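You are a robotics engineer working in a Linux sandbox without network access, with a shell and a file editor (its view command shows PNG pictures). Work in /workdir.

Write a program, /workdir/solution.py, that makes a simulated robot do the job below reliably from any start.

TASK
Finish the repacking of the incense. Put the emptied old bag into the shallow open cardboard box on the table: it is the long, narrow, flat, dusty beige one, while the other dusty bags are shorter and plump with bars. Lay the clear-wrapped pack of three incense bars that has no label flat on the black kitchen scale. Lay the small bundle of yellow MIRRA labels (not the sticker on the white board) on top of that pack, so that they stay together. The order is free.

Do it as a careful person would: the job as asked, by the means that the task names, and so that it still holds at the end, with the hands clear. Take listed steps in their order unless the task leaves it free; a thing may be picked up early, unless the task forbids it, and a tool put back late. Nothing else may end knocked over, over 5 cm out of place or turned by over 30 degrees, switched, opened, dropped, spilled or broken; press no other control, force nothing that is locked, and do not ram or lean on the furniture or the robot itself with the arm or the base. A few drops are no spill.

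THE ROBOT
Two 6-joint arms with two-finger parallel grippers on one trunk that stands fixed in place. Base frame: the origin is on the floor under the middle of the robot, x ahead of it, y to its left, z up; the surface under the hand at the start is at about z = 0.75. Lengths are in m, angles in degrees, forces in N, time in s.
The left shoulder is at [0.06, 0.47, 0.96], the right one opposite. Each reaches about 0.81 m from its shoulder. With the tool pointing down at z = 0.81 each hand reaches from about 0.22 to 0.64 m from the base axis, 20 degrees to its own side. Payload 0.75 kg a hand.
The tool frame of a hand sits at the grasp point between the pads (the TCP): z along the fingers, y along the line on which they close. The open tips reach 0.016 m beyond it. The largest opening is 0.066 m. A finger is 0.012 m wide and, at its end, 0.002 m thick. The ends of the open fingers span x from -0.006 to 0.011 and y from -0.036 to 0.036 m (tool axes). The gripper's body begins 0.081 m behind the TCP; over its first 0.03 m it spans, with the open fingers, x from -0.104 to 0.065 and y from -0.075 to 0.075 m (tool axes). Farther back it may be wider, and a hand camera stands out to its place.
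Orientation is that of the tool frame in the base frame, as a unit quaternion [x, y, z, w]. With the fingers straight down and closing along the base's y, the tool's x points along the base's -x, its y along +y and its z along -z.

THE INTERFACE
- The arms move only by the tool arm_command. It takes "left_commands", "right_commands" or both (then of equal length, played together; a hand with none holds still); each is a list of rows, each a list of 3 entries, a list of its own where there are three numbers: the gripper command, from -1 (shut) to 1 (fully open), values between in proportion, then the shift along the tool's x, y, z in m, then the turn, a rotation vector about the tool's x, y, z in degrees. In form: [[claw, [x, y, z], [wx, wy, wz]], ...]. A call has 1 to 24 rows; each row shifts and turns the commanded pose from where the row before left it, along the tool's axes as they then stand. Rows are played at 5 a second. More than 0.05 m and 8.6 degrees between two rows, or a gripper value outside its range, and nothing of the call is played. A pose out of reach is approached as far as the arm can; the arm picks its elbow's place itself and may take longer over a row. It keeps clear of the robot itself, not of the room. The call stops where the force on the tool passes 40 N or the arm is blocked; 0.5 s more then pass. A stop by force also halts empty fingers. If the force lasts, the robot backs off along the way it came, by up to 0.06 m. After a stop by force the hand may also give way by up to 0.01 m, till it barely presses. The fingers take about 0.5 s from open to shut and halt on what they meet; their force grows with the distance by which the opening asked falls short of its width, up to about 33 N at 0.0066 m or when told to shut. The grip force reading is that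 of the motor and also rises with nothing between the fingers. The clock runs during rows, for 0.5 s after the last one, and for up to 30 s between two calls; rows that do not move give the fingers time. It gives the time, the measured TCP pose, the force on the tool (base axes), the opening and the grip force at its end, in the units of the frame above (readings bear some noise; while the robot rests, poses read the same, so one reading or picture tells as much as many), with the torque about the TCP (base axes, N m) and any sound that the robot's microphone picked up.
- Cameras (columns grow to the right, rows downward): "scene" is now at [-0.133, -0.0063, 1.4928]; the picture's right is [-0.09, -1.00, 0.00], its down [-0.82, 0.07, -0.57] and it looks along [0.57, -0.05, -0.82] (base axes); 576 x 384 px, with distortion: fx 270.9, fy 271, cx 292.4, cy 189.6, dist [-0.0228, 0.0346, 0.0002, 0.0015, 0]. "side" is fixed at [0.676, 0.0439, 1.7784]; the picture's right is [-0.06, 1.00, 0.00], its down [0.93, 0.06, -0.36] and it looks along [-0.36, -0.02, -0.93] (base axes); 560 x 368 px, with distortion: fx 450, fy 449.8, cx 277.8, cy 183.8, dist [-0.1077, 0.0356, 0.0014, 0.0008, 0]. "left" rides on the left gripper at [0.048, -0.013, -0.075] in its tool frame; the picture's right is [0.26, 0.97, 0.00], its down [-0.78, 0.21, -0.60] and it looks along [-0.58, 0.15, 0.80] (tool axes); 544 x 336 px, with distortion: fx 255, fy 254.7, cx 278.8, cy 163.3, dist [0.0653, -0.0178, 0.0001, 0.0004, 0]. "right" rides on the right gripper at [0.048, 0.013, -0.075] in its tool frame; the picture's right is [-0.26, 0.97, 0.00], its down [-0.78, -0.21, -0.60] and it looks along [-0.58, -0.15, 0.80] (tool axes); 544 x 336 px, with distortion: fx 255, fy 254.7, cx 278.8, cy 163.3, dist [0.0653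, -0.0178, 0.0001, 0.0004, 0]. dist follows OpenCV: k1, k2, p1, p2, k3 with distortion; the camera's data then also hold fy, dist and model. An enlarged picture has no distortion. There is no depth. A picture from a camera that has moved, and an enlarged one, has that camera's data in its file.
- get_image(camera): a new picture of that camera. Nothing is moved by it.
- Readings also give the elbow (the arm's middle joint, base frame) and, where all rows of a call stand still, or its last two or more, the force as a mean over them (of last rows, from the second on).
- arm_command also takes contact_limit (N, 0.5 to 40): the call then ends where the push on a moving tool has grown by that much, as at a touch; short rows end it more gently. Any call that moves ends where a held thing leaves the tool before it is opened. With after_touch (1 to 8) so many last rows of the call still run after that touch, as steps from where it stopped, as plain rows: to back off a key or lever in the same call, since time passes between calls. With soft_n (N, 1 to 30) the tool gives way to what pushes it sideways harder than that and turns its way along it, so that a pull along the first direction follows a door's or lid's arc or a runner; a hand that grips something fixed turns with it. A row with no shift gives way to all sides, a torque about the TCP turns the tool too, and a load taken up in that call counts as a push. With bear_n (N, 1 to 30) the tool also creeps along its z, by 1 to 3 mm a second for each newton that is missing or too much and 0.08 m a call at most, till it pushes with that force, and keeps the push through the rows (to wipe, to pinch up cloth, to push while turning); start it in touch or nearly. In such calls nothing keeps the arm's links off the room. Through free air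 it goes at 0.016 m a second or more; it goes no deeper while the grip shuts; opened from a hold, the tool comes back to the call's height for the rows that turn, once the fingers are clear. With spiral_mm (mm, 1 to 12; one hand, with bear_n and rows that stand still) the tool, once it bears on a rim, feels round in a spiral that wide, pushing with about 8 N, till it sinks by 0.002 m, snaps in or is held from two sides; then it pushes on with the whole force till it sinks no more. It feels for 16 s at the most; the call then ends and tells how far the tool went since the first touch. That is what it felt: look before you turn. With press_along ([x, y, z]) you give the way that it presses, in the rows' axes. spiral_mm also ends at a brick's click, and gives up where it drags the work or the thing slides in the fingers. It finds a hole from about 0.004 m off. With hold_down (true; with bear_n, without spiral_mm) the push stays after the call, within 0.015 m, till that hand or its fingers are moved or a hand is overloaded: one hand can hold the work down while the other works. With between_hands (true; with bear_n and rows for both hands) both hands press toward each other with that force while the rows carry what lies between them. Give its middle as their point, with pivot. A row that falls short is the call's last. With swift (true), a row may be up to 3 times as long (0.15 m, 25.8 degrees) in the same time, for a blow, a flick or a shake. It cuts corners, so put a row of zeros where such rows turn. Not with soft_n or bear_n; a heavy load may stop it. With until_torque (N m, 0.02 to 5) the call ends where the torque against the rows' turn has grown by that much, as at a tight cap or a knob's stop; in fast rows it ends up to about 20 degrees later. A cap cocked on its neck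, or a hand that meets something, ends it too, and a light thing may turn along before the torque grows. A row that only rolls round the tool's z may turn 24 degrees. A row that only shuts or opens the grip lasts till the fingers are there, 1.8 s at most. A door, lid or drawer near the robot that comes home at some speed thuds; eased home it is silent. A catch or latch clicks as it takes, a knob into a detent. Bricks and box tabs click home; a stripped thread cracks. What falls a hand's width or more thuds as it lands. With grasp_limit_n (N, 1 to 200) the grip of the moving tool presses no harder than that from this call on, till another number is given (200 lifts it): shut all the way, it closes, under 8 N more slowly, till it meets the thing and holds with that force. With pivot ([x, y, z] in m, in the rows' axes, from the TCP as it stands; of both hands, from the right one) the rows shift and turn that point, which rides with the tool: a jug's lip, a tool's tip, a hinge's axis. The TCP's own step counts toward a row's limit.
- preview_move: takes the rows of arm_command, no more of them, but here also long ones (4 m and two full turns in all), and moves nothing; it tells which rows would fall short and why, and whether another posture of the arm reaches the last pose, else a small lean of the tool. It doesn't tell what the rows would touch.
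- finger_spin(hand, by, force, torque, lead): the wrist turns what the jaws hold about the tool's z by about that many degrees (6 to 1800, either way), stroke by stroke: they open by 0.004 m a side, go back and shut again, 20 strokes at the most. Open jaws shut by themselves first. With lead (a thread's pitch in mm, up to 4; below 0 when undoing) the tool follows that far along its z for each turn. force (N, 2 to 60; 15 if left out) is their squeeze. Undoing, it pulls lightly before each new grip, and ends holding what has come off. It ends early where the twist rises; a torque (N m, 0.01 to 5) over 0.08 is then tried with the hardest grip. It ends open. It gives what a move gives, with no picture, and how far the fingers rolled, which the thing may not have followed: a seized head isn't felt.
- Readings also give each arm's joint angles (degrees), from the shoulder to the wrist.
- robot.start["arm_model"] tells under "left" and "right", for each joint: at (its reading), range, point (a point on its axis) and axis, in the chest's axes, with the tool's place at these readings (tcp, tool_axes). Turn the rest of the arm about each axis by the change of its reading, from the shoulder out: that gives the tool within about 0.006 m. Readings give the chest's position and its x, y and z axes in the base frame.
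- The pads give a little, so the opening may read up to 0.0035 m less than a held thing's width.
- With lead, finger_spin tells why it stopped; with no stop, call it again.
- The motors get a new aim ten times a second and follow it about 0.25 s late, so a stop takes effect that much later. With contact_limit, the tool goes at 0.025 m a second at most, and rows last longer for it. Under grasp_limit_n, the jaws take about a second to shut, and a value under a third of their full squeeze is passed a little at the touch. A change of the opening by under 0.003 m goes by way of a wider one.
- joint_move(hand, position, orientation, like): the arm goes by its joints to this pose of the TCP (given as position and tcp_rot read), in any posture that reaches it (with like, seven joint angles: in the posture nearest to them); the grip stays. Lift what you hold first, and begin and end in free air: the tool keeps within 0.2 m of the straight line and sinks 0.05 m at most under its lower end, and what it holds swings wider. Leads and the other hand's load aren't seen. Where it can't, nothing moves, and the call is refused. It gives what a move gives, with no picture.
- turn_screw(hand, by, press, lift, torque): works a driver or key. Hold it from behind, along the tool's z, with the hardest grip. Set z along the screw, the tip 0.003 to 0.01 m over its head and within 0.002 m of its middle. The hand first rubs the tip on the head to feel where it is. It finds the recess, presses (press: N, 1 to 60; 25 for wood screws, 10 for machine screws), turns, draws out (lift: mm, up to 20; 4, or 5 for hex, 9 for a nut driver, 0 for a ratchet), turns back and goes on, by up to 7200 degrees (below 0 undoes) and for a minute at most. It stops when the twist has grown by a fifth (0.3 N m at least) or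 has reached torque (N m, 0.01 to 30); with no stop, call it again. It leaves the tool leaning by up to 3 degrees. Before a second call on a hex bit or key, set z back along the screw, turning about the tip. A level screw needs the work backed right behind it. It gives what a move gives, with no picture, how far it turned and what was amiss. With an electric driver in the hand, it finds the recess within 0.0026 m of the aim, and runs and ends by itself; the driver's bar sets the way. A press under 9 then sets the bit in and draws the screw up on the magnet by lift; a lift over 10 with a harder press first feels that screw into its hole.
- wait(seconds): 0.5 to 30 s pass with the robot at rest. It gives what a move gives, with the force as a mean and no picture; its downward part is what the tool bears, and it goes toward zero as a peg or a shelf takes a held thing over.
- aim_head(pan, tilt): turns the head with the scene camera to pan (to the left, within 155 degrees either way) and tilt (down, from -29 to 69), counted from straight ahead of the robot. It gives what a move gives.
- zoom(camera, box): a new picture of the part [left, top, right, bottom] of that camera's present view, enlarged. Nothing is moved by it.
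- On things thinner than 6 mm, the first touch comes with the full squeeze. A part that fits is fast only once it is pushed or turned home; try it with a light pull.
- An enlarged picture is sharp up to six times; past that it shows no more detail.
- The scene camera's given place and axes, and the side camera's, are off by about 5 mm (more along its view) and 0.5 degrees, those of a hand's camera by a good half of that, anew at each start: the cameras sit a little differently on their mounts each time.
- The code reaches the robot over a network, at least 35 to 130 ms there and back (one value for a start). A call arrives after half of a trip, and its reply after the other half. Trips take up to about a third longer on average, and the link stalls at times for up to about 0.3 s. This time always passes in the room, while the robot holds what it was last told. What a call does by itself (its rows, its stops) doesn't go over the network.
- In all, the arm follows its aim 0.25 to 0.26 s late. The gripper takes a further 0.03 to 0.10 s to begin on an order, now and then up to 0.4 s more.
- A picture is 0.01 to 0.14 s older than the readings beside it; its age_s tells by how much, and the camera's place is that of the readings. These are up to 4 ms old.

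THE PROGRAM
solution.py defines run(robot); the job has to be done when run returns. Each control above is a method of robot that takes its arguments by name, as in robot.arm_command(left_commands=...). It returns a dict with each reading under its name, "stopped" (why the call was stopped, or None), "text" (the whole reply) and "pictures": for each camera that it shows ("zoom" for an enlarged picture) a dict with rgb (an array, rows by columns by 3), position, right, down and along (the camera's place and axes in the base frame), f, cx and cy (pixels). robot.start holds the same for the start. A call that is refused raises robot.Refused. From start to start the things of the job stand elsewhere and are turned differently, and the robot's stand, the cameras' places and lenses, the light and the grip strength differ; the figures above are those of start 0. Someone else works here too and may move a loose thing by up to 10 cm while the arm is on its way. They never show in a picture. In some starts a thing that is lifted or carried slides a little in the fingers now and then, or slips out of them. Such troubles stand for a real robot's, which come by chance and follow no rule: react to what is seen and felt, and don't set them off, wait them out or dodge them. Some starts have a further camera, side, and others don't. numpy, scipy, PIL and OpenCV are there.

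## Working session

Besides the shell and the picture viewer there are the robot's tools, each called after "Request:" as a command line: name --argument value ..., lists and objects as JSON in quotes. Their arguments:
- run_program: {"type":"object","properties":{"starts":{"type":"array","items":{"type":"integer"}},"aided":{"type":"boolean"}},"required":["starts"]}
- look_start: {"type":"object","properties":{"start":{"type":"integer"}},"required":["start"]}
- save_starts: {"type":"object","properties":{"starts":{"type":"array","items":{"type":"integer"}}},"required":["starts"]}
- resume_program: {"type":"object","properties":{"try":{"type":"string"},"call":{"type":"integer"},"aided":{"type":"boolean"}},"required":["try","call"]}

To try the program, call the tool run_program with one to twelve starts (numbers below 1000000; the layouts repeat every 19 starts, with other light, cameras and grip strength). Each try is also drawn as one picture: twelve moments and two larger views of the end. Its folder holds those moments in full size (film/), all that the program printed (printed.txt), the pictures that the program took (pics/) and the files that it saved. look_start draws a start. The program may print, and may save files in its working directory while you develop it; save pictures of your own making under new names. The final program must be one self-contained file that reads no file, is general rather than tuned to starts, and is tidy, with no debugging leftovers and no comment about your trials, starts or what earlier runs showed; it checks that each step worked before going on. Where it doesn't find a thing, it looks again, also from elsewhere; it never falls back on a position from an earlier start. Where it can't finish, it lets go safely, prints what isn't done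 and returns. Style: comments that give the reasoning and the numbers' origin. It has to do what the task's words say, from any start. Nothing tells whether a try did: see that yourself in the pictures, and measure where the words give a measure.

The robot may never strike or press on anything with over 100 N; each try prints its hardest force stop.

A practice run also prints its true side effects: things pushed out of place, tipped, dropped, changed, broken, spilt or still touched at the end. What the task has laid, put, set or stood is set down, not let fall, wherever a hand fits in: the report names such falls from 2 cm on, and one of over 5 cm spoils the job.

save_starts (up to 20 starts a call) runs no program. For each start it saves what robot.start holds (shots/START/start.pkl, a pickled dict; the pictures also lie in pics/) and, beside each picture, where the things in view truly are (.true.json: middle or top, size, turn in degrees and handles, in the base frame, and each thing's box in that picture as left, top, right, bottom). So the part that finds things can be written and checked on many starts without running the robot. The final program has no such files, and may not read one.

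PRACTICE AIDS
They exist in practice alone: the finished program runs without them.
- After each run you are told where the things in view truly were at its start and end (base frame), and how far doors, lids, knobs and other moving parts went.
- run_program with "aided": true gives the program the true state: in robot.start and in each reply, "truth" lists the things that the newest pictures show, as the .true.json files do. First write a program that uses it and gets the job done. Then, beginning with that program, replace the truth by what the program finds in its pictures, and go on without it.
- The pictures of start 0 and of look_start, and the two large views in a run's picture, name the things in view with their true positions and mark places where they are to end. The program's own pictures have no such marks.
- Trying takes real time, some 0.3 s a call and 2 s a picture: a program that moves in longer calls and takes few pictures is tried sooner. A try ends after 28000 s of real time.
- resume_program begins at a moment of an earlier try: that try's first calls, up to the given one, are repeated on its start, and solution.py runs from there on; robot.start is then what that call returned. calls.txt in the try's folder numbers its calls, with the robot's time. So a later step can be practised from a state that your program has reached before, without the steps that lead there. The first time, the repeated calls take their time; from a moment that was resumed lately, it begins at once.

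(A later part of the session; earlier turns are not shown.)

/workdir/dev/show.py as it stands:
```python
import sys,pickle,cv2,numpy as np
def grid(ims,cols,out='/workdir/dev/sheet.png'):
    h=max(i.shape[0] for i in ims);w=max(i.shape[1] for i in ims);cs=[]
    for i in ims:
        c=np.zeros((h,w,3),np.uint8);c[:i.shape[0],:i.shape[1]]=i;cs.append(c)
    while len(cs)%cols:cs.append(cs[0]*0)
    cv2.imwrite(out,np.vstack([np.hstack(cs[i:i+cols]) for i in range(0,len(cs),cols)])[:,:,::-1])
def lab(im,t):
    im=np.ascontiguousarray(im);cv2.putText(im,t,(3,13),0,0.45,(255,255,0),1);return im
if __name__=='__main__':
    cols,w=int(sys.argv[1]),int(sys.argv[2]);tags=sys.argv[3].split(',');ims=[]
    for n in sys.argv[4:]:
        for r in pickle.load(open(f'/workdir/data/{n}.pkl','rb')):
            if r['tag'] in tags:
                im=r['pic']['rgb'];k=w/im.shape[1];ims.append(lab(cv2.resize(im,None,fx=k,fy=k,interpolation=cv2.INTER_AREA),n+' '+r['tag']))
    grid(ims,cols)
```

```bash
cd /workdir/dev; sed -n 1,380p final.py
```

```text
"""Finishes the repacking of the incense.

The job is a loop: park both arms, survey the table with the head camera, and do the first step
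that the survey shows undone (pack onto the scale, labels onto the pack, empty bag into the box).
So each step is checked by the next survey, and what has slipped or been moved is done again.
Lengths are in m and angles in degrees, in the base frame.
"""
from collections import namedtuple

import cv2
import numpy as np
from scipy.spatial.transform import Rotation

TABLE = 0.75
UP = np.array([0.0, 0.0, 1.0])
OPEN = 0.066        # the gripper's largest opening
NOTHING = 0.0006    # shut fingers read less than this when empty; crumpled film is twice as thick
REACH_X = 0.72      # no hand gets to the table farther ahead than this
STEEPEST = 44       # leaning more, the gripper's body comes within 0.025 of the table
ATTEMPTS = 6        # for each step of the job

# Where a thing lies: its middle, the bearing of its long side and the height of its support.
Spot = namedtuple("Spot", "xy angle base")


class Trouble(Exception):
    """A step cannot go on as planned: let go, look again and start it anew."""


# ---------------------------------------------------------------- plane geometry

def unit(angle):
    return np.array([np.cos(np.radians(angle)), np.sin(np.radians(angle))])


def bearing(vector):
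    return np.degrees(np.arctan2(vector[1], vector[0]))


def wrap(angle, period=360.0):
    return (angle + period / 2) % period - period / 2


def offsets(xy, spot):
    """How far xy is from the middle of a spot, along and across it."""
    return np.abs([(xy - spot.xy) @ unit(spot.angle + turn) for turn in (0, 90)])


def covers(thing, spot, xy, margin=0.0):
    return bool(np.all(offsets(xy, spot) < np.array([thing.length, thing.width]) / 2 + margin))


# ---------------------------------------------------------------- seeing
# Colours are the logarithms of white-balanced pixel values: differences between channels are
# then free of the exposure, and g runs from 3.9 (the black scale) to 5.6 (clipped white).
# Each function below tells from 0 to 1 how much a colour looks like the thing, as against the
# dark red-brown table and the grey glare on it.

def ramp(value, zero, one):
    return np.clip((value - zero) / (one - zero), 0, 1)


def cardboard(r, g, b):
    return ramp(g - b, 0.05, 0.33)


def tan(r, g, b):
    return ramp(g - b, -0.03, 0.25) * ramp(r - g, -0.1, 0.06) * ramp(g, 4.0, 4.6)


def beige(r, g, b):
    return ramp(g - b, -0.08, 0.14) * ramp(r - g, 0.2, 0.08) * ramp(g, 4.3, 4.9)


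def black(r, g, b):
    return ramp(b - r, -0.12, 0.1) * ramp(g, 4.6, 4.1)


def yellow(r, g, b):
    """The labels are glossy: where they mirror the lamp they are white instead."""
    hue = ramp(g - b - 0.6 * np.abs(r - g), 0.12, 0.36)
    return np.maximum(hue, ramp(g, 5.25, 5.5)) * ramp(g, 4.1, 4.5)


# The sizes are those of what a camera sees (of the pack: the bars without their clear wrap).
# Marks up to "fleck" wide are overlooked: print, glints, or the pack lying on the scale.
# "least" is the score that counts as found, about half of what the thing gets in plain view.
Thing = namedtuple("Thing", "name length width height colour fleck least")
PACK = Thing("pack", 0.152, 0.044, 0.012, tan, 0.011, 0.27)
LABELS = Thing("labels", 0.048, 0.034, 0.011, yellow, 0.011, 0.27)
SCALE = Thing("scale", 0.22, 0.17, 0.018, black, 0.065, 0.22)
BOX = Thing("box", 0.26, 0.22, 0.07, cardboard, 0.011, 0.22)
BAG = Thing("empty bag", 0.30, 0.036, 0.005, beige, 0.011, 0.19)


def tones(picture):
    """Log colours; the blur and the 15 added keep the grain of dark pixels down."""
    return np.log(cv2.blur(picture["rgb"], (3, 3)) + np.float32(15))


def colour_cast(picture):
    """A camera's tint, taking a wide view to be grey on the whole, bar its darkest pixels."""
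    pixels = tones(picture).reshape(-1, 3)[::7]
    pixels = pixels[pixels[:, 1] >= min(3.6, np.median(pixels[:, 1]))]
    return np.median(pixels - pixels[:, 1:2], axis=0)


def project(picture, points):
    """Pixel columns and rows of points. Rays far outside of the view are clipped, or the lens
    model would fold them back in; its tangential terms are under a pixel and left out."""
    offset = np.asarray(points, np.float32) - np.float32(picture["position"])
    depth = np.maximum(offset @ np.float32(picture["along"]), 1e-3)
    x = np.clip(offset @ np.float32(picture["right"]) / depth, -1.7, 1.7)
    y = np.clip(offset @ np.float32(picture["down"]) / depth, -1.2, 1.2)
    k1, k2 = map(float, picture.get("dist", (0, 0))[:2])
    square = x * x + y * y
    scale = picture["f"] * (1 + k1 * square + k2 * square * square)
    return picture["cx"] + scale * x, picture["cy"] + scale * y


def overhead(pictures, centre, reach, level, step):
    """A square of the plane z = level as seen from above (x along the columns, y along the
    rows): its three colour maps, and a map of where the pictures cover it."""
    count = round(reach / step)
    ticks = np.arange(-count, count + 1) * step
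    points = np.dstack(np.broadcast_arrays(centre[0] + ticks, centre[1] + ticks[:, None], level))
    view, seen = np.zeros(points.shape, np.float32), np.zeros(points.shape[:2], np.float32)
    for picture in pictures:
        u, v = map(np.float32, project(picture, points))
        rows, columns = picture["rgb"].shape[:2]
        inside = (u > 0) & (u < columns - 1) & (v > 0) & (v < rows - 1)
        view[inside] = cv2.remap(picture["tones"], u, v, cv2.INTER_LINEAR)[inside]
        seen[inside] = 1
    return view.transpose(2, 0, 1), seen


def odd_cells(length, step):
    return 2 * round((length / step - 1) / 2) + 1


def outline_scores(layers, thing, step, span):
    """For each place within span cells of the middle: how well an upright rectangle of the
    thing's size is evenly filled with its colour and free of it in a strip along each side."""
    length, width, strip = (odd_cells(size, step) for size in (thing.length, thing.width, 0.012))
    middle = len(layers) // 2

    def means(size, dx=0, dy=0):
        rows, columns = (slice(middle + d - span, middle + d + span + 1) for d in (dy, dx))
        seen, first, second = cv2.blur(layers, size)[rows, columns].transpose(2, 0, 1)
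        return seen, first / np.maximum(seen, 1e-3), second / np.maximum(seen, 1e-3)

    share, inside, squares = means((length, width))
    strips = [means((length, strip), dy=sign * (width + strip) // 2) for sign in (-1, 1)]
    strips += [means((strip, width), dx=sign * (length + strip) // 2) for sign in (-1, 1)]
    # A hand's camera cuts off the near end of a long thing, so one strip may be out of view.
    shown = np.array([seen > 0.25 for seen, _, _ in strips])
    edges = np.where(shown, [inside - outside for _, outside, _ in strips], 0.7 * inside)
    unevenness = np.sqrt(np.maximum(squares - inside ** 2, 0))
    scores = 0.7 * edges.mean(axis=0) + 0.3 * edges.min(axis=0) - 0.5 * unevenness
    return np.where((share > 0.4) & (shown.sum(axis=0) >= 3), scores, 0)


def best_outline(pictures, thing, near, reach, angles, step):
    """The score and spot of the best fit of the thing's top within reach of a given spot."""
    size = reach + np.hypot(thing.length, thing.width) / 2 + 0.012
    colours, seen = overhead(pictures, near.xy, size, near.base + thing.height, step)
    likeness = thing.colour(*colours) * seen
    if thing is BOX:
        # Its walls widen the outline differently at rim and floor; common to both is its plan.
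        floor, _ = overhead(pictures, near.xy, size, near.base, step)
        likeness = np.minimum(likeness, thing.colour(*floor))
    disc = cv2.getStructuringElement(cv2.MORPH_ELLIPSE, (odd_cells(thing.fleck, step),) * 2)
    likeness = cv2.morphologyEx(likeness, cv2.MORPH_CLOSE, disc)
    layers = np.dstack([seen, seen * likeness, seen * likeness ** 2])
    middle, span = len(seen) // 2, round(reach / step)
    along, across = np.meshgrid(*[np.arange(-span, span + 1) * step] * 2)
    fits = []
    for angle in angles:
        turn = cv2.getRotationMatrix2D((middle, middle), float(angle), 1)
        scores = outline_scores(cv2.warpAffine(layers, turn, seen.shape), thing, step, span)
        places = near.xy + along[..., None] * unit(angle) + across[..., None] * unit(angle + 90)
        scores = cv2.GaussianBlur(np.float32(scores * (places[..., 0] < REACH_X)), (0, 0),
                                  max(0.0015 / step, 0.5))
        peak = np.unravel_index(scores.argmax(), scores.shape)
        fits.append((scores[peak], Spot(places[peak], wrap(angle, 180), near.base)))
    return max(fits, key=lambda fit: fit[0])


def fit(pictures, thing, near, reach, turn):
    """A coarse search on 4 mm cells, within reach and turn of near, and a fine one after it."""
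    pitch = {LABELS: 15, BAG: 4}.get(thing, 6)  # a turn that moves the ends by about a centimetre
    angles = near.angle + np.arange(-turn, turn + 1, pitch)
    _, spot = best_outline(pictures, thing, near, reach, angles, 0.004)
    angles = spot.angle + pitch * np.linspace(-0.75, 0.75, 7)
    return best_outline(pictures, thing, spot, 0.008, angles, 0.001 if thing.length < 0.2 else 0.002)


def find(pictures, thing, near=None, reach=0.5):
    """The thing's spot, or None: anywhere on the table, or within reach and 30 degrees of near."""
    anywhere = Spot(np.array([0.5, 0.0]), 0.0, TABLE)
    score, spot = fit(pictures, thing, near or anywhere, reach, 30 if near else 90)
    return spot if score > thing.least else None


def pan_of(pictures, scale):
    """The weighing surface. The pale display takes up one end of the scale, 0.083 from its
    middle, which puts the middle of the free surface 0.018 toward the other end."""
    top = scale.base + SCALE.height

    def paleness(angle):
        colours, _ = overhead(pictures, scale.xy - 0.083 * unit(angle), 0.012, top, 0.002)
        return colours[2].mean()

    angle = wrap(max(scale.angle, scale.angle + 180, key=paleness))
    return Spot(scale.xy + 0.018 * unit(angle), angle, top)


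def stretch_in_box(pictures, box):
    """The length of the longest patch in the box's opening that is not cardboard."""
    step = 0.004
    (_, g, b), seen = overhead(pictures, box.xy, 0.14, box.base + BOX.height, step)
    half = np.array([BOX.length, BOX.width]) / 2 - 0.012  # inside of the rim
    ticks = (np.arange(len(seen)) - len(seen) // 2) * step
    cells = np.dstack(np.meshgrid(ticks, ticks))
    axes = np.column_stack([unit(box.angle), unit(box.angle + 90)])
    opening = np.all(np.abs(cells @ axes) < half, axis=2) & (seen > 0)
    if not opening.any():
        return 0.0
    # The bag has about half of the cardboard's excess of green over blue.
    dull = np.uint8(opening & (g - b < np.median((g - b)[opening]) - 0.09))
    dull = cv2.morphologyEx(dull, cv2.MORPH_CLOSE, np.ones((5, 5), np.uint8))
    patches, _ = cv2.findContours(dull, cv2.RETR_EXTERNAL, cv2.CHAIN_APPROX_SIMPLE)
    return step * max((max(cv2.minAreaRect(patch)[1]) for patch in patches), default=0)


class Eyes:
    """Takes white-balanced pictures."""

    def __init__(self, robot):
        self.robot = robot
        self.casts = {name: colour_cast(picture)
                      for name, picture in robot.start["pictures"].items()}
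        robot.aim_head(pan=0, tilt=50)  # at the middle of what the arms can reach
        self.head = self.snapshot("scene")

    def balanced(self, picture, camera):
        return dict(picture, tones=tones(picture) - self.casts[camera])

    def snapshot(self, camera):
        return self.balanced(self.robot.get_image(camera=camera)["pictures"][camera], camera)

    def survey(self):
        """Three enlarged head pictures side by side, with about 1.2 mm of table to a pixel."""
        size = np.array(self.head["rgb"].shape[1::-1])
        half = size * self.head["f"] / 800 / 2
        tiles = []
        for y in (0.35, 0.0, -0.35):
            middle = np.clip(project(self.head, [0.48, y, TABLE]), half, size - half)
            box = [int(edge) for edge in (*(middle - half), *(middle + half))]
            reply = self.robot.zoom(camera="scene", box=box)
            tiles.append(self.balanced(reply["pictures"]["zoom"], "scene"))
        return tiles


# ---------------------------------------------------------------- moving
# A hand's attitude is a heading, square to the line on which the fingers close, and a tilt of
# the fingers from straight down toward that heading. Tilting brings the wrist back within reach
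# and keeps both fingertips at one height.

def tool_axes(heading, tilt):
    y = np.append(unit(heading + 90), 0.0)
    z = np.append(np.sin(np.radians(tilt)) * unit(heading), -np.cos(np.radians(tilt)))
    return np.column_stack([np.cross(y, z), y, z])


def tcp_at(xy, z, heading, tilt):
    """The TCP that puts the fingertips over xy with their lowest edge at z. They end 0.016
    beyond the TCP and span 0.0025 +- 0.0085 along the tool's x."""
    axes = tool_axes(heading, tilt)
    return np.append(xy, z + 0.0085 * abs(axes[2, 0])) - 0.016 * axes[:, 2] - 0.0025 * axes[:, 0]


class Hand:
    """Queues rows for one arm, and keeps its commanded pose (aim) and its last readings."""

    def __init__(self, robot, side):
        self.robot, self.side = robot, side
        self.sign = 1 if side == "left" else -1
        self.shoulder = np.array([0.06, 0.47 * self.sign, 0.96])
        self.claw, self.rows = 1.0, []
        self.read(robot.start)
        self.rebase()

    def read(self, reply):
        self.place = np.array(reply[self.side + "_position"])
        self.axes = Rotation.from_quat(reply[self.side + "_tcp_rot"]).as_matrix()
        self.gap = reply[self.side + "_finger_gap"]

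    def rebase(self):
        """Takes the measured pose as the commanded one, as the robot does after a stop."""
        self.aim, self.aim_axes = self.place.copy(), self.axes.copy()
        self.heading = wrap(bearing(self.axes[:2, 1]) - 90 + 45 * self.sign) - 45 * self.sign
        lean = self.axes[:2, 2] @ unit(self.heading)
        self.tilt = np.degrees(np.arctan2(lean, -self.axes[2, 2]))

    def radial(self, xy):
        return bearing(xy - self.shoulder[:2])

    def least_tilt(self, xy, z, heading):
        """The wrist lies 0.2 behind the TCP and gets 0.606 from the shoulder on a stretched
        arm; 0.584 leaves the elbow bent and room for small corrections."""
        for tilt in range(70):
            wrist = tcp_at(xy, z, heading, tilt) - 0.2 * tool_axes(heading, tilt)[:, 2]
            if np.linalg.norm(wrist - self.shoulder) < 0.584:
                return tilt
        return 70

    def to(self, place, heading=None, tilt=None, step=0.048, rows=1):
        """Queues a straight move of the TCP in rows within the limits of 0.05 and 8.6 degrees."""
        heading = self.heading if heading is None else heading
        tilt = self.tilt if tilt is None else tilt
        swing = np.hypot(heading - self.heading, tilt - self.tilt)
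        count = int(np.ceil(max(rows, np.linalg.norm(place - self.aim) / step, swing / 8.0)))
        poses = np.linspace([*self.aim, self.heading, self.tilt], [*place, heading, tilt], count + 1)
        for pose in poses[1:]:
            turn = Rotation.from_matrix(self.aim_axes.T @ tool_axes(*pose[3:])).as_rotvec(degrees=True)
            turn *= 8.5 / max(np.linalg.norm(turn), 8.5)
            shift = self.aim_axes.T @ (pose[:3] - self.aim)
            self.rows.append([self.claw, shift.tolist(), turn.tolist()])
            self.aim = pose[:3]
            self.aim_axes = self.aim_axes @ Rotation.from_rotvec(turn, degrees=True).as_matrix()
        self.heading, self.tilt = heading, tilt

    def tips_to(self, xy, z, heading=None, tilt=None, **pace):
        heading = self.heading if heading is None else heading
        tilt = self.tilt if tilt is None else tilt
        self.to(tcp_at(xy, z, heading, tilt), heading, tilt, **pace)

    def set_gap(self, gap):
        """The opening for the rows queued from now on."""
        self.claw = float(np.clip(2 * gap / OPEN - 1, -1, 1))

    def stay(self, rows=1):
        self.rows += [[self.claw, [0, 0, 0], [0, 0, 0]]] * rows


def play(*hands):
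    """Plays the queued rows of the hands together, 24 to a call."""
    robot = hands[0].robot
    count = max(len(hand.rows) for hand in hands)
    queues = {}
    for hand in hands:
        hand.stay(count - len(hand.rows))
        queues[hand.side + "_commands"], hand.rows = hand.rows, []
    for first in range(0, count, 24):
        try:
            reply = robot.arm_command(**{key: rows[first:first + 24] for key, rows in queues.items()})
            stopped = reply["stopped"]
        except robot.Refused as refusal:
            reply, stopped = robot.wait(seconds=0.5), str(refusal)
        for hand in hands:
            hand.read(reply)
            if stopped:
                hand.rebase()
        if stopped:
            raise Trouble(stopped)


def park(*hands):
    """Up over the box's rim, then out to the sides, clear of the head camera's view."""
    for hand in hands:
        if hand.aim[2] < TABLE + 0.16:
            hand.to(np.append(hand.aim[:2], TABLE + 0.16))
        hand.set_gap(OPEN)
        hand.to(np.array([0.30, 0.45 * hand.sign, 1.08]), 0.0, 0.0)
    play(*hands)


def hover(hand, xy, base, heading, tilt, height):
    """Comes down along the fingers to where the hand's camera has xy in view. Always from above:
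```

```bash
cd /workdir/dev; sed -n 380,745p final.py
```

```text
    """Comes down along the fingers to where the hand's camera has xy in view. Always from above:
    on the way up, friction leaves the arm as much as 0.025 under its aim."""
    for above in (height + 0.04, height):
        back = xy - np.tan(np.radians(tilt)) * (above - 0.014) * unit(heading)
        hand.tips_to(back, base + above, heading, max(tilt, hand.least_tilt(back, base + above, heading)))
    play(hand)


def feel_down(hand, expected):
    """Lowers the hand till it is borne, about where its TCP is expected to stop; then eases off.

    The arm's readings are up to 0.01 off in height, and friction keeps it up to 0.01 above its
    aim. So it is borne when it lags by more than that (some 8 N) and a step does not move it."""
    while hand.aim[2] > expected - 0.035:
        before = hand.place[2]
        hand.to(hand.aim - (0.005 if before < expected + 0.04 else 0.012) * UP)
        play(hand)
        if before - hand.place[2] < 0.001 and hand.place[2] - hand.aim[2] > 0.013:
            break
    hand.to(np.append(hand.aim[:2], hand.place[2] + 0.001))


def land(hand, xy, base):
    """Sets the fingertips down on a surface, allowing for the sideways lag of the move before."""
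    lag = np.clip((hand.place - hand.aim)[:2], -0.005, 0.005)
    floor = tcp_at(xy - lag, base, hand.heading, hand.tilt)
    hand.to(floor + 0.022 * UP)
    hand.to(floor - 0.009 * UP, step=0.011)
    play(hand)
    feel_down(hand, floor[2])


def shut(hand, narrowest, widest):
    """Shuts the fingers and checks by their gap that they hold the right thing."""
    hand.set_gap(0)
    hand.stay()
    play(hand)
    if not narrowest < hand.gap < widest:
        raise Trouble(f"the fingers closed to {hand.gap:.4f}, which is not the thing's width")


def release(hand):
    """Opens by 8 mm a side, which leaves the neighbours alone, and rises straight up."""
    hand.set_gap(hand.gap + 0.016)
    hand.stay(2)
    hand.to(hand.aim + 0.045 * UP, rows=2)
    play(hand)


def put(hand, goal):
    """Carries the held thing to goal and sets it down, at the tilt at which it was picked up.

    Loaded, the arm hangs 0.02 under its aim. That leaves the thing 0.02 over the goal's surface:
    enough to clear it, and no great fall if it should slip."""
    start = hand.aim[:2] - tcp_at((0, 0), 0, hand.heading, hand.tilt)[:2]
    turn = goal.angle - hand.heading
    hand.tips_to(start + (goal.xy - start) / 3, goal.base + 0.046, hand.heading + turn / 3)
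    hand.tips_to(goal.xy, goal.base + 0.04, goal.angle)
    rest = tcp_at(goal.xy, goal.base, hand.heading, hand.tilt)
    hand.to(rest + 0.012 * UP, rows=2)
    play(hand)
    hand.to(rest - np.append(np.clip((hand.place - hand.aim)[:2], -0.006, 0.006), 0.006), rows=2)
    play(hand)
    feel_down(hand, rest[2])
    release(hand)


def let_go(hand):
    """After trouble: sets down what the hand may still hold, and opens it."""
    if hand.claw == -1:
        try:
            if hand.gap > NOTHING:
                feel_down(hand, tcp_at((0, 0), TABLE, hand.heading, hand.tilt)[2])
        finally:
            release(hand)


Grasp = namedtuple("Grasp", "cost heading tilt across")


def choose_grasp(hand, thing, spot, closing=None):
    """The most upright grasp across a side that fits between the fingers with room to spare.
    The narrow side is preferred, unless the fingers are to close along a given bearing. A
    slightly skew grasp will do, as the fingers square it."""
    radial = hand.radial(spot.xy)
    grasps = []
    for quarter in range(4):
        across = thing.length if quarter % 2 else thing.width
        off = wrap(spot.angle + 90 * quarter - radial)
        if across < OPEN - 0.01 and abs(off) < 100:
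            for skew in (0, 7, 14):
                heading = radial + off - np.sign(off) * skew
                tilt = max(hand.least_tilt(spot.xy, spot.base + z, heading) for z in (0, 0.06))
                cost = tilt + 0.05 * abs(off) + 10 * (quarter % 2) + 0.6 * skew
                if closing is not None:
                    cost += abs(wrap(heading + 90 - closing, 180))
                grasps.append(Grasp(cost, heading, tilt, across))
    return min(grasps)


# ---------------------------------------------------------------- the job

class Job:
    def __init__(self, robot):
        self.left, self.right = Hand(robot, "left"), Hand(robot, "right")
        self.eyes = Eyes(robot)
        self.pictures, self.spots, self.troubles = [], {}, 0

    def clear_hands(self):
        """Lets go of everything and parks both arms; tells whether they got there."""
        for _ in range(4):
            try:
                let_go(self.left)
                let_go(self.right)
                park(self.left, self.right)
                return True
            except Trouble as trouble:
                print(f"Trouble in drawing the arms back: {trouble}")
        return False

    def survey(self):
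        self.pictures, self.spots = self.eyes.survey(), {}

    def views(self):
        """The survey first; then, for what glare or an arm may hide in it, each hand's camera
        from two places high over the table."""
        yield self.pictures
        for hand in (self.right, self.left):
            pictures = []
            for y in (0.25, 0.0):
                hand.to(np.array([0.30, y * hand.sign, 1.04]), 0.0, 0.0)
                play(hand)
                pictures.append(self.eyes.snapshot(hand.side))
            park(hand)
            yield from ([picture] for picture in pictures)

    def search(self, thing):
        supports = {PACK: [SCALE], LABELS: [SCALE, PACK]}.get(thing, [])
        supports = [(support, self.locate(support)) for support in supports]
        for pictures in self.views():
            spot = find(pictures, thing)
            if spot:
                # Seen at a slant, a raised thing seems farther off: try it on each support.
                for support, under in supports:
                    top = under.base + support.height
                    raised = find(pictures, thing, spot._replace(base=top), 0.04)
                    if raised and covers(support, under, raised.xy):
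                        spot = raised
                return spot
        return None

    def locate(self, thing):
        """Where a thing lay at the last survey, and on what."""
        if thing not in self.spots:
            self.spots[thing] = self.search(thing)
        if self.spots[thing] is None:
            raise Trouble(f"no {thing.name} to be seen anywhere")
        return self.spots[thing]

    def sight(self, hand, thing, near):
        """The thing as the hand's own camera sees it. That camera shares the arm's error of up
        to 0.03, so the result is right for this hand in this posture.

        From so close, the error in height changes the thing's size: three heights are tried,
        with a bias to the nominal one. The hand's shadow pales the colours, and there is little
        to mistake the thing for, so a lower score will do than in a search of the whole table."""
        pictures = [self.eyes.snapshot(hand.side)]
        fits = [fit(pictures, thing, near._replace(base=near.base + rise), 0.06, 30)
                for rise in (0.0, 0.008, -0.008)]
        score, spot = max(fits, key=lambda fit: fit[0] - 5 * abs(fit[1].base - near.base))
        if score < 0.6 * thing.least:
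            raise Trouble(f"no {thing.name} to be seen from the hand")
        return spot._replace(base=near.base)

    def close_in(self, hand, thing, spot, heading):
        """Hovers just over the thing and follows it, until a look finds it where it was aimed."""
        for _ in range(4):
            tilt = max(hand.tilt, hand.least_tilt(spot.xy, spot.base + 0.05, heading))
            hover(hand, spot.xy, spot.base, heading, tilt, 0.028)
            seen = self.sight(hand, thing, spot)
            along, across = offsets(seen.xy, spot._replace(angle=heading))
            turn = wrap(seen.angle - spot.angle, 180)
            if along < 0.02 and across < 0.008 and abs(turn) < 7:
                return seen
            if np.hypot(along, across) > 0.04:
                break  # too far to follow this close to the table
            spot, heading = seen, heading + turn
        raise Trouble(f"someone has moved the {thing.name}")

    def dither(self):
        """0, 1 or -1, changing after each trouble, so that the next look and grip differ."""
        return (0, 1, -1)[self.troubles % 3]

    def pick(self, hand, thing, spot):
        """Lifts a thing. Returns how far ahead of its middle the fingers hold it, and the shift
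        from where the head's camera puts a place to where this hand finds it."""
        # Beside the narrow pack the fingers would sink past its top and take it along.
        on_pack = thing is LABELS and covers(PACK, self.locate(PACK), spot.xy)
        grasp = choose_grasp(hand, thing, spot, self.locate(PACK).angle if on_pack else None)
        hand.set_gap(OPEN)
        hover(hand, spot.xy, spot.base, grasp.heading, grasp.tilt, 0.085 + 0.02 * self.dither())
        seen = self.sight(hand, thing, spot)
        shift = seen.xy - spot.xy
        seen = self.close_in(hand, thing, seen, grasp.heading + wrap(seen.angle - spot.angle, 180))
        ahead = 0.12 * thing.length * self.dither()
        xy = seen.xy + ahead * unit(hand.heading) + 0.004 * self.dither() * unit(hand.heading + 90)
        hand.set_gap(grasp.across + 0.024)
        land(hand, xy, seen.base)
        shut(hand, grasp.across - 0.005, grasp.across + 0.009)  # the pack's wrap adds 0.005
        hand.to(hand.aim + 0.055 * UP, rows=2)
        play(hand)
        if hand.gap < grasp.across - 0.005:
            raise Trouble(f"the {thing.name} slipped out of the fingers")
        # A greater shift than arm and cameras can account for means that the thing was moved.
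        return ahead, shift * (np.linalg.norm(shift) < 0.035)

    def hand_over(self, thing, spot):
        """If only the left hand reaches the thing, it lays it down within the right one's reach,
        on the free patch of table that is nearest to both. Tells whether it did."""
        tilts = [choose_grasp(hand, thing, spot).tilt for hand in (self.left, self.right)]
        if tilts[1] <= max(tilts[0], STEEPEST):
            return False
        others = [(other, self.locate(other)) for other in (SCALE, BOX, PACK) if other is not thing]
        bag = find(self.pictures, BAG)
        others += [(BAG, bag)] if bag else []
        places = [np.array([x, y]) for x in np.arange(0.38, 0.6, 0.02) for y in np.arange(-0.2, 0.2, 0.02)]
        room = thing.length / 2 + 0.04  # for the thing and the open fingers
        free = [xy for xy in places if not any(covers(*other, xy, room) for other in others)]
        if not free:
            raise Trouble(f"there is no room to hand the {thing.name} over")
        xy = min(free, key=lambda xy: np.hypot(xy[0] - 0.06, abs(xy[1]) + 0.47))
        self.pick(self.left, thing, spot)
        put(self.left, Spot(xy, self.left.radial(xy), TABLE))
        return True

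    def pack_is_on_scale(self):
        pan = pan_of(self.pictures, self.locate(SCALE))
        return np.linalg.norm(self.locate(PACK).xy - pan.xy) < 0.03

    def lay_pack(self):
        """The pack goes on the pan's diagonal, where all of it is borne and it misses the keys."""
        pack, pan = self.locate(PACK), pan_of(self.pictures, self.locate(SCALE))
        if not self.hand_over(PACK, pack):
            ahead, shift = self.pick(self.right, PACK, pack)
            radial = self.right.radial(pan.xy)
            heading = radial + wrap(pan.angle + 45 - radial, 90)
            put(self.right, Spot(pan.xy + shift + ahead * unit(heading), heading, pan.base))

    def labels_are_on_pack(self):
        """Their middle must be over the inner half of the pack's width, and well within its ends."""
        along, across = offsets(self.locate(LABELS).xy, self.locate(PACK))
        return along < 0.045 and across < 0.012

    def lay_labels(self):
        labels, pack, hand = self.locate(LABELS), self.locate(PACK), self.right
        if self.hand_over(LABELS, labels):
            return
        # Held labels hide the pack from the camera. So sight it beforehand, in the posture in
        # which they will be put down.
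        radial = hand.radial(pack.xy)
        heading = radial + wrap(pack.angle - radial, 180)
        top = pack.base + PACK.height
        hover(hand, pack.xy, top, heading, choose_grasp(hand, LABELS, labels).tilt, 0.028)
        seen = self.sight(hand, PACK, pack)
        heading += wrap(seen.angle - heading, 180)
        hand.to(hand.aim + 0.07 * UP)
        self.pick(hand, LABELS, labels)
        put(hand, Spot(seen.xy, heading, top))

    def bag_is_in_box(self):
        """It must stretch through most of the opening; the near wall hides the rest."""
        return stretch_in_box(self.pictures, self.locate(BOX)) > 0.16

    def pinch_bag(self, bag, ahead):
        """Pinches the flat bag up off the table, ahead of its middle. Returns the grip's place
        and the hand's sideways error as its camera shows it."""
        hand = self.left
        grip = aimed = bag.xy + ahead * unit(bag.angle)
        heading = bag.angle
        tilt = hand.least_tilt(grip, TABLE + 0.03, heading)
        hover(hand, grip, TABLE, heading, tilt, 0.10)
        for last in (False, True):
            seen = self.sight(hand, BAG, bag)
            if np.linalg.norm(seen.xy - bag.xy) > 0.045:
                raise Trouble("the empty bag has been moved")
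            # Its far end is seen at too flat an angle to tell distance: correct sideways only.
            aside = unit(seen.angle + 90)
            grip = grip + ((seen.xy - grip) @ aside) * aside
            if not last:
                hand.set_gap(0.054)  # the bag is 0.04 wide, and the box stands close beside it
                hand.tips_to(grip, TABLE + 0.03, seen.angle, tilt)
                play(hand)
        land(hand, grip, TABLE)
        shut(hand, NOTHING, 0.008)  # any wider, and it is a bag with bars in it
        return grip, grip - aimed

    def stow_bag(self):
        """Takes the bag round the box's far corner and draws it in over the far wall.

        The bag is longer than the box and fits only aslant. Its far end is caught on a full bag
        that follows it, so the grip is near that end and stays just high enough to clear the
        rim: the full bag then slides on the table and stays outside of the box."""
        hand, bag, box = self.left, self.locate(BAG), self.locate(BOX)
        grip, error = self.pinch_bag(bag, 0.028 + 0.007 * self.dither())
        heading, tilt = hand.heading, min(hand.tilt, 25)
        axis = bag.angle + wrap(box.angle - bag.angle, 180)
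        side = np.sign((box.xy - bag.xy) @ unit(axis + 90))
        back, inward = -unit(axis), side * unit(axis + 90)
        corner = box.xy + error - 0.123 * back - 0.103 * inward  # inside, far, on the bag's side
        high = TABLE + 0.175

        def carry(xy, z, turn):
            """A stop by force need not end the carry, as long as the bag is still held."""
            aim = heading - side * turn
            for spare in range(7, -1, -1):
                hand.tips_to(xy, z, aim, max(tilt, hand.least_tilt(xy, z, aim)), step=0.028)
                try:
                    return play(hand)
                except Trouble:
                    if not spare or hand.gap < NOTHING or hand.place[2] < TABLE + 0.04:
                        raise

        carry(grip + 0.025 * unit(heading), TABLE + 0.09, 0)
        carry(corner - 0.035 * back - 0.03 * inward, high, 15)
        carry(corner - 0.03 * back + 0.06 * inward, high, 35)
        carry(corner + 0.06 * back + 0.085 * inward, high, 37)
        carry(corner + 0.085 * back + 0.095 * inward, TABLE + 0.03, 37)
        hand.set_gap(0.04)
        hand.stay(2)
        hand.to(hand.aim + 0.11 * UP, rows=3)
        play(hand)


def holds(check):
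    """A check that cannot be made, because a thing is not to be seen, has not been passed."""
    try:
        return check()
    except Trouble:
        return False


def run(robot):
    job = Job(robot)
    steps = {"laying the pack on the scale": (job.pack_is_on_scale, job.lay_pack),
             "laying the labels on the pack": (job.labels_are_on_pack, job.lay_labels),
             "putting the empty bag into the box": (job.bag_is_in_box, job.stow_bag)}
    attempts = dict.fromkeys(steps, 0)
    undone = list(steps)
    while job.clear_hands():
        job.survey()
        undone = [name for name, (check, _) in steps.items() if not holds(check)]
        name = next((name for name in undone if attempts[name] < ATTEMPTS), None)
        if name is None:
            break
        attempts[name] += 1
        try:
            steps[name][1]()
        except Trouble as trouble:
            job.troubles += 1
            print(f"Trouble in {name}: {trouble}")
    print(f"Not done: {'; '.join(undone)}." if undone else "All three steps are done.")
```

```bash
cd /workdir/dev; cp final.py final_v2.py; cat ends.py; cat pp.py; grep -h -o "out of reach[^.]*\." -r /workdir/runs/027* 2>/dev/null | sort | uniq -c | head; ls /workdir; ls /workdir/runs | tail -5
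```

```text
"""ends.py RUN [cols width]: true end states of an aided run"""
import sys,glob,pickle,cv2,numpy as np,re
sys.path.insert(0,'/workdir/dev')
from show import grid,lab
ims=[]
u=lambda a:np.array([np.cos(np.radians(a)),np.sin(np.radians(a))])
for d in sorted(glob.glob(f'/workdir/runs/{sys.argv[1]}_start*')):
    n=d.split('start')[-1]
    L=open(d+'/log.txt').read()
    try:E=pickle.load(open(d+'/end.pkl','rb'))
    except Exception: print(n,'no end');continue
    T=E['T'];b=np.array(T['open order box']['centre'][:2]);a=T['open order box']['yaw']+90
    def f(p):
        q=np.array(p[:2])-b;return '(%d,%d,%d)'%(123-1000*q@u(a),103+1000*q@u(a+90),1000*p[2]-750)
    e=T['empty dusty bag'];p=T.get('dusty pino bag');k=T['unlabelled incense pack'];l=T['bundle of mirra labels'];pan=T['kitchen scale pan']
    dk=1000*(np.array(k['centre'])-pan['top']);dl=1000*(np.array(l['centre'])-k['centre'])
    cs=sorted(e['corners'],key=lambda c:-c[0])
    print(n,E['V'],'t',re.findall(r't=([\d.]+)',L)[-1],'pack %d,%d,%d'%tuple(dk),'lab %d,%d,%d'%(dl[:2]@u(k['yaw']+90),dl[:2]@u(k['yaw']),dl[2]),'| mid',f(e['centre']),'top',int(1000*e['top_z']-750),' '.join(map(f,cs)),'pino',p and f(p['centre']),'str',re.findall(r'stretch ([\d.]+)',L)[-1])
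    im=E['rgb'];w=int(sys.argv[3]) if len(sys.argv)>3 else 400
    ims.append(lab(cv2.resize(im,None,fx=w/im.shape[1],fy=w/im.shape[1],interpolation=cv2.INTER_AREA),f"{n} {E['V']}"))
grid(ims,int(sys.argv[2]) if len(sys.argv)>2 else 4)
"""pp.py cols width run:pattern[:from:to] ... -> sheet"""
import sys,glob,cv2
sys.path.insert(0,'/workdir/dev')
from show import grid,lab
cols,w=int(sys.argv[1]),int(sys.argv[2]);ims=[]
for a in sys.argv[3:]:
    r,pat,*rg=a.split(':');fs=sorted(glob.glob(f'/workdir/runs/{r}/pics/*{pat}*.png'))
    if rg: fs=fs[int(rg[0]):int(rg[1]) if rg[1] else None]
    for f in fs:
        im=cv2.imread(f)[:,:,::-1];k=w/im.shape[1];ims.append(lab(cv2.resize(im,None,fx=k,fy=k,interpolation=cv2.INTER_AREA),r[-3:]+' '+f.split('/')[-1][:-4]))
grid(ims,cols)
__pycache__
data
dev
pics
runs
shots
solution.py
start0
027_start128
027_start129
027_start130
027_start133
028_start130
```

```bash
cd /workdir/runs; cat 028_start130/log.txt | cut -c1-420 | tail -20; echo; cat 027_start120/log.txt | cut -c1-200; ls 027_start120
```

```text
time: 20.4 | left_position: [0.4723, 0.2335, 0.8853] | left_tcp_rot: [0.268, 0.882, -0.117, 0.37] | left_contact_force: [8.2, -2.6, -5.2] | left_torque: [-0.4, 0.03, -0.24] | left_finger_gap: 0.0017 | left_grasp_force: 31.7 | left_joint angles: [27.9, 12.6, 0.0, 123.1, 104.8, 4.7, -108.8] | left_elbow: [0.1695, 0.4136, 1.2404] | left hand out of reach, approached as far as the arm can: row 1 (row 1: the arm can't tak
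{'at': [52.05, 17.76, 0.0, 76.46, 0.11, 86.49, 51.8], 'range': [[-175.0, 175.0], [-104.0, 70.0], [0.0, 0.0], [2.0, 178.0], [-175.0, 175.0], [-105.0, 126.0], [-175.0, 175.0]], 'point': [[0.06, 0.47, -0.048], [0.06, 0.47, 0.0], [0.06, 0.47, 0.0], [0.1512, 0.3531, 0.2675], [0.2738, 0.1959, 0.2528], [0.3352, 0.1172, 0.2455], [0.3342, 0.1181, 0.1407]], 'axis': [[0.0, 0.0, -1.0], [0.7885, 0.615, 0.0], [0.0, 0.0, 0.0], [0.7
left hand would fall short: row 1, 2, 3 (row 1: the arm can't take that pose from this posture; short by 0.011 m and 6.0 degrees; another posture of the arm reaches the last pose)
time: 21.4 | left_position: [0.4707, 0.234, 0.8838] | left_tcp_rot: [0.269, 0.884, -0.116, 0.365] | left_contact_force: [2.6, -1.1, -2.0] | left_torque: [-0.18, 0.08, -0.11] | left_finger_gap: 0.0017 | left_grasp_force: 31.9 | left_joint angles: [27.9, 12.6, 0.0, 123.1, 96.6, 4.7, -100.6] | left_elbow: [0.1695, 0.4136, 1.2404] | left hand out of reach, approached as far as the arm can: row 1 (row 1: the arm can't tak

cwd /workdir/runs/027_start120
variant {'name': 'K1'}
   see box n=3 [0.412 0.226] 0 0.750 0.75
   stretch 0.012
   see empty bag n=3 [0.4946 0.0698] 7 0.750 0.37
l t=8.1 p=[0.5003 0.0702 0.8714] err=[-3.1 -0.7  3.5] h=7 a=12 F=[-18.6, 17.6, -1.0] gap=0.066 
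   sight empty bag [0.4988 0.0562] 8 0.750 0.32 0.33 0.31
l t=9.4 p=[0.521  0.0583 0.8021] err=[-2.4 -1.4  4.2] h=8 a=12 F=[-20.9, 19.5, 0.8] gap=0.0541 
   sight empty bag [0.4985 0.0582] 8 0.750 0.35 0.35 0.33
l t=11.0 p=[0.5265 0.0591 0.7691] err=[ 0.9 -4.  10.2] h=8 a=12 F=[1.9, -3.0, 9.3] gap=0.0533 
l t=11.8 p=[0.5268 0.0587 0.7688] err=[ 1.2 -4.4 14.9] h=8 a=12 F=[7.2, -10.1, 14.0] gap=0.0527 
   borne at 0.9
l t=17.6 p=[0.5242 0.0611 0.7701] err=[-1.4 -2.   0.3] h=8 a=12 F=[-13.5, 13.0, 2.0] gap=0.0018 
l t=19.1 p=[0.542  0.0682 0.8382] err=[ -2.3   3.5 -20.9] h=8 a=25 F=[22.6, -22.3, -3.5] gap=0.0019 
l t=20.6 p=[0.564  0.0813 0.9195] err=[ -2.3  -0.9 -24.8] h=-7 a=28 F=[5.4, -5.9, -6.9] gap=0.0019 
l t=22.1 p=[0.5649 0.1616 0.9278] err=[ -0.9  -0.4 -15.1] h=-27 a=12 F=[-8.3, 4.7, -7.1] gap=0.0019 
l t=23.5 p=[0.4739 0.1859 0.9347] err=[ 2.2  1.2 -9.7] h=-32 a=30 F=[12.2, -7.6, -1.5] gap=0.0018 
l t=24.9 p=[0.4162 0.2233 0.8883] err=[-0.6 -1.6 -6.1] h=-34 a=30 F=[11.2, -8.5, -2.7] gap=0.0018 
l t=26.2 p=[0.4089 0.2309 0.8383] err=[-2.  -1.2  5.4] h=-34 a=12 F=[-10.9, 5.8, 0.9] gap=0.0018 
l t=27.6 p=[0.3655 0.2592 0.7932] err=[-0.3  0.3 -4.7] h=-17 a=12 F=[10.3, -6.5, -6.0] gap=0.0018 
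l t=29.5 p=[0.3629 0.261  0.8992] err=[-2.9  2.1 -8.7] h=-17 a=12 F=[-0.7, -0.7, -9.1] gap=0.0298 
   see box n=3 [0.4059 0.2301] 2 0.750 0.39
   stretch 0.293
PRINT All three steps are done.
calls.txt
end.pkl
film
film.png
log.txt
pics
printed.txt
solution.py
```

```bash
cd /workdir/runs; cat 027_start123/log.txt | cut -c1-230 | head -60; grep -i -B2 -A2 "force" 027_start125/log.txt 027_start128/log.txt | cut -c1-230
```

```text
cwd /workdir/runs/027_start123
variant {'name': 'K2'}
   see box n=3 [0.416 0.222] 0 0.750 0.70
   stretch 0.006
   see empty bag n=3 [0.4975 0.0621] 6 0.750 0.38
l t=7.7 p=[0.4956 0.0612 0.8752] err=[-5.1 -1.2  6.9] h=6 a=15 F=[-17.6, 18.1, -0.5] gap=0.0657 
   sight empty bag [0.5075 0.0761] 1 0.750 0.36 0.37 0.34
l t=8.8 p=[0.5244 0.0749 0.8097] err=[ 1.  -1.5 11.4] h=1 a=15 F=[1.9, -1.9, 5.2] gap=0.0539 
   sight empty bag [0.5055 0.0741] 2 0.750 0.35 0.37 0.32
l t=10.4 p=[0.5242 0.0748 0.7693] err=[ 1.7 -1.4 10. ] h=1 a=15 F=[2.0, -1.5, 6.4] gap=0.0539 
l t=11.2 p=[0.5244 0.0746 0.7692] err=[ 1.9 -1.6 14.9] h=1 a=15 F=[-9.7, 8.6, 12.0] gap=0.0546 
   borne at 0.9
l t=12.8 p=[0.5216 0.0768 0.7675] err=[-0.9  0.6 -2.7] h=1 a=15 F=[3.5, -2.5, 0.2] gap=0.0018 
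l t=14.4 p=[0.5307 0.0786 0.8149] err=[-16.4   3.5 -43.9] h=1 a=20 F=[1.2, -1.7, 5.2] gap=0.0018 stopped in row 4 (left hand): the force on the tool passed its limit at 40 N (the readings are from after the 
l t=15.5 p=[0.5418 0.0796 0.8316] err=[ -5.3   4.5 -27.2] h=1 a=20 F=[0.8, -2.4, -8.1] gap=0.0018 
l t=16.6 p=[0.5423 0.0792 0.8385] err=[ -27.7  -20.5 -105.5] h=-14 a=23 F=[-11.6, 11.4, -0.9] gap=0.0018 stopped in row 3 (left hand): the force on the tool passed its limit at 40 N (the readings are from after the 
l t=17.7 p=[0.5409 0.0793 0.8385] err=[ -29.1  -20.4 -105.5] h=-14 a=23 F=[-10.4, 9.6, -1.9] gap=0.0018 stopped in row 3 (left hand): the force on the tool passed its limit at 40 N (the readings are from after the 
l t=18.7 p=[0.5377 0.0796 0.8378] err=[ -32.3  -20.1 -106.2] h=-14 a=23 F=[-3.7, 2.9, -0.6] gap=0.0018 stopped in row 3 (left hand): the force on the tool passed its limit at 40 N (the readings are from after the 
l t=20.1 p=[0.5377 0.0797 0.8405] err=[ -32.3  -20.  -103.5] h=-14 a=23 F=[9.8, -7.1, 1.9] gap=0.0018 stopped in row 4 (left hand): the force on the tool passed its limit at 40 N (the readings are from after the 
PRINT Trouble in putting the empty bag into the box: stopped in row 4 (left hand): the force on the tool passed its limit at 40 N (the readings are from after the stop); the commanded pose is now the measured one
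l t=20.9 p=[0.538  0.0794 0.8322] err=[ 0.3 -0.3  3.7] h=-9 a=16 F=[6.6, -7.1, 2.9] gap=0.0018 
l t=21.7 p=[0.5402 0.0785 0.8277] err=[ 2.5 -1.2 11.2] h=-9 a=16 F=[2.1, -2.3, 4.4] gap=0.0018 
l t=22.7 p=[0.5405 0.0781 0.8175] err=[ 2.8 -1.6 13. ] h=-9 a=16 F=[3.0, -1.2, 6.0] gap=0.0018 
l t=23.5 p=[0.5411 0.0775 0.8068] err=[ 3.4 -2.2 14.3] h=-9 a=16 F=[-2.5, 2.1, 5.2] gap=0.0018 
l t=24.4 p=[0.5405 0.0779 0.7977] err=[ 2.8 -1.8 10.2] h=-9 a=16 F=[-9.0, 7.0, 4.1] gap=0.0018 
l t=25.2 p=[0.5409 0.0776 0.7933] err=[ 3.2 -2.1 10.8] h=-9 a=16 F=[2.7, -2.2, 4.6] gap=0.0018 
l t=26.0 p=[0.5398 0.0778 0.7865] err=[ 2.1 -1.9  9. ] h=-9 a=16 F=[-5.1, 3.7, 5.0] gap=0.0018 
l t=26.8 p=[0.5401 0.0774 0.782 ] err=[ 2.4 -2.3  9.5] h=-9 a=16 F=[-0.5, 1.2, 4.4] gap=0.0018 
l t=27.6 p=[0.5405 0.0769 0.7777] err=[ 2.8 -2.8 10.2] h=-9 a=16 F=[1.0, -0.9, 4.5] gap=0.0018 
l t=28.4 p=[0.5399 0.0771 0.7712] err=[ 2.2 -2.6  8.7] h=-9 a=16 F=[-5.3, 4.9, 5.2] gap=0.0018 
l t=29.1 p=[0.5404 0.077  0.7673] err=[ 2.7 -2.7  9.8] h=-9 a=16 F=[3.7, -3.0, 4.1] gap=0.0018 
l t=29.9 p=[0.5408 0.0768 0.767 ] err=[ 3.1 -2.9 14.5] h=-9 a=16 F=[1.3, -3.5, 13.5] gap=0.0018 
   borne at -1.4
l t=31.7 p=[0.5324 0.0832 0.7878] err=[ -5.3   3.5 -25.2] h=-9 a=16 F=[1.2, -0.1, -8.6] gap=0.0176 
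   see box n=3 [0.414  0.2281] 3 0.750 0.70
   stretch 0.008
   see empty bag n=3 [0.5155 0.0726] 2 0.750 0.20
l t=38.5 p=[0.5123 0.0734 0.8755] err=[-5.7  0.7  6.8] h=2 a=19 F=[-16.5, 16.0, 0.5] gap=0.0664 
   sight empty bag None 0.09 0.09 0.09
PRINT Trouble in putting the empty bag into the box: no empty bag to be seen from the hand
   see box n=3 [0.412 0.228] 3 0.750 0.70
   stretch 0.008
   see empty bag n=3 [0.5155 0.0726] 2 0.750 0.19
l t=45.3 p=[0.5103 0.0693 0.8798] err=[-1.4 -3.2 11.5] h=2 a=15 F=[-17.7, 17.8, -0.4] gap=0.0664 
   sight empty bag None 0.09 0.09 0.10
PRINT Trouble in putting the empty bag into the box: no empty bag to be seen from the hand
   see box n=3 [0.414  0.2281] 3 0.750 0.70
   stretch 0.008
PRINT Not done: putting the empty bag into the box.
027_start125/log.txt-l t=12.2 p=[0.5232 0.0755 0.7669] err=[-1.2 -4.2 17.8] h=7 a=13 F=[-18.2, 15.4, 17.6] gap=0.0554 
027_start125/log.txt-   borne at -1.2
027_start125/log.txt:l t=13.2 p=[0.523  0.0744 0.7671] err=[-1.4 -5.3 -0.8] h=7 a=13 F=[-5.6, 4.4, -1.0] gap=0.0467 stopped in row 2 (left hand): the force on the tool passed its limit at 40 N (the readings are from after the 
027_start125/log.txt:PRINT Trouble in putting the empty bag into the box: stopped in row 2 (left hand): the force on the tool passed its limit at 40 N (the readings are from after the stop); the commanded pose is now the measured 
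027_start125/log.txt-l t=14.5 p=[0.5233 0.0752 0.7673] err=[0.3 0.8 5.2] h=7 a=13 F=[-18.8, 18.2, 2.6] gap=0.0016 
027_start125/log.txt-l t=15.3 p=[0.524  0.0747 0.767 ] err=[1.  0.3 9.9] h=7 a=13 F=[-12.3, 10.7, 6.1] gap=0.0016 
--
027_start128/log.txt-l t=10.3 p=[0.5337 0.0721 0.767 ] err=[-0.5 -3.5  7.8] h=6 a=14 F=[-8.4, 7.1, 7.4] gap=0.0543 
027_start128/log.txt-l t=11.1 p=[0.534  0.0719 0.767 ] err=[-0.2 -3.7 12.8] h=6 a=14 F=[-24.0, 18.8, 12.3] gap=0.0547 
027_start128/log.txt:l t=12.2 p=[0.5338 0.0704 0.7673] err=[-0.4 -5.2 18.1] h=6 a=14 F=[5.2, -4.5, -0.2] gap=0.0584 stopped in row 1 (left hand): the force on the tool passed its limit at 40 N (the readings are from after the 
027_start128/log.txt:PRINT Trouble in putting the empty bag into the box: stopped in row 1 (left hand): the force on the tool passed its limit at 40 N (the readings are from after the stop); the commanded pose is now the measured 
027_start128/log.txt-   see box n=3 [0.4199 0.238 ] 2 0.750 0.65
027_start128/log.txt-   stretch 0.004
```

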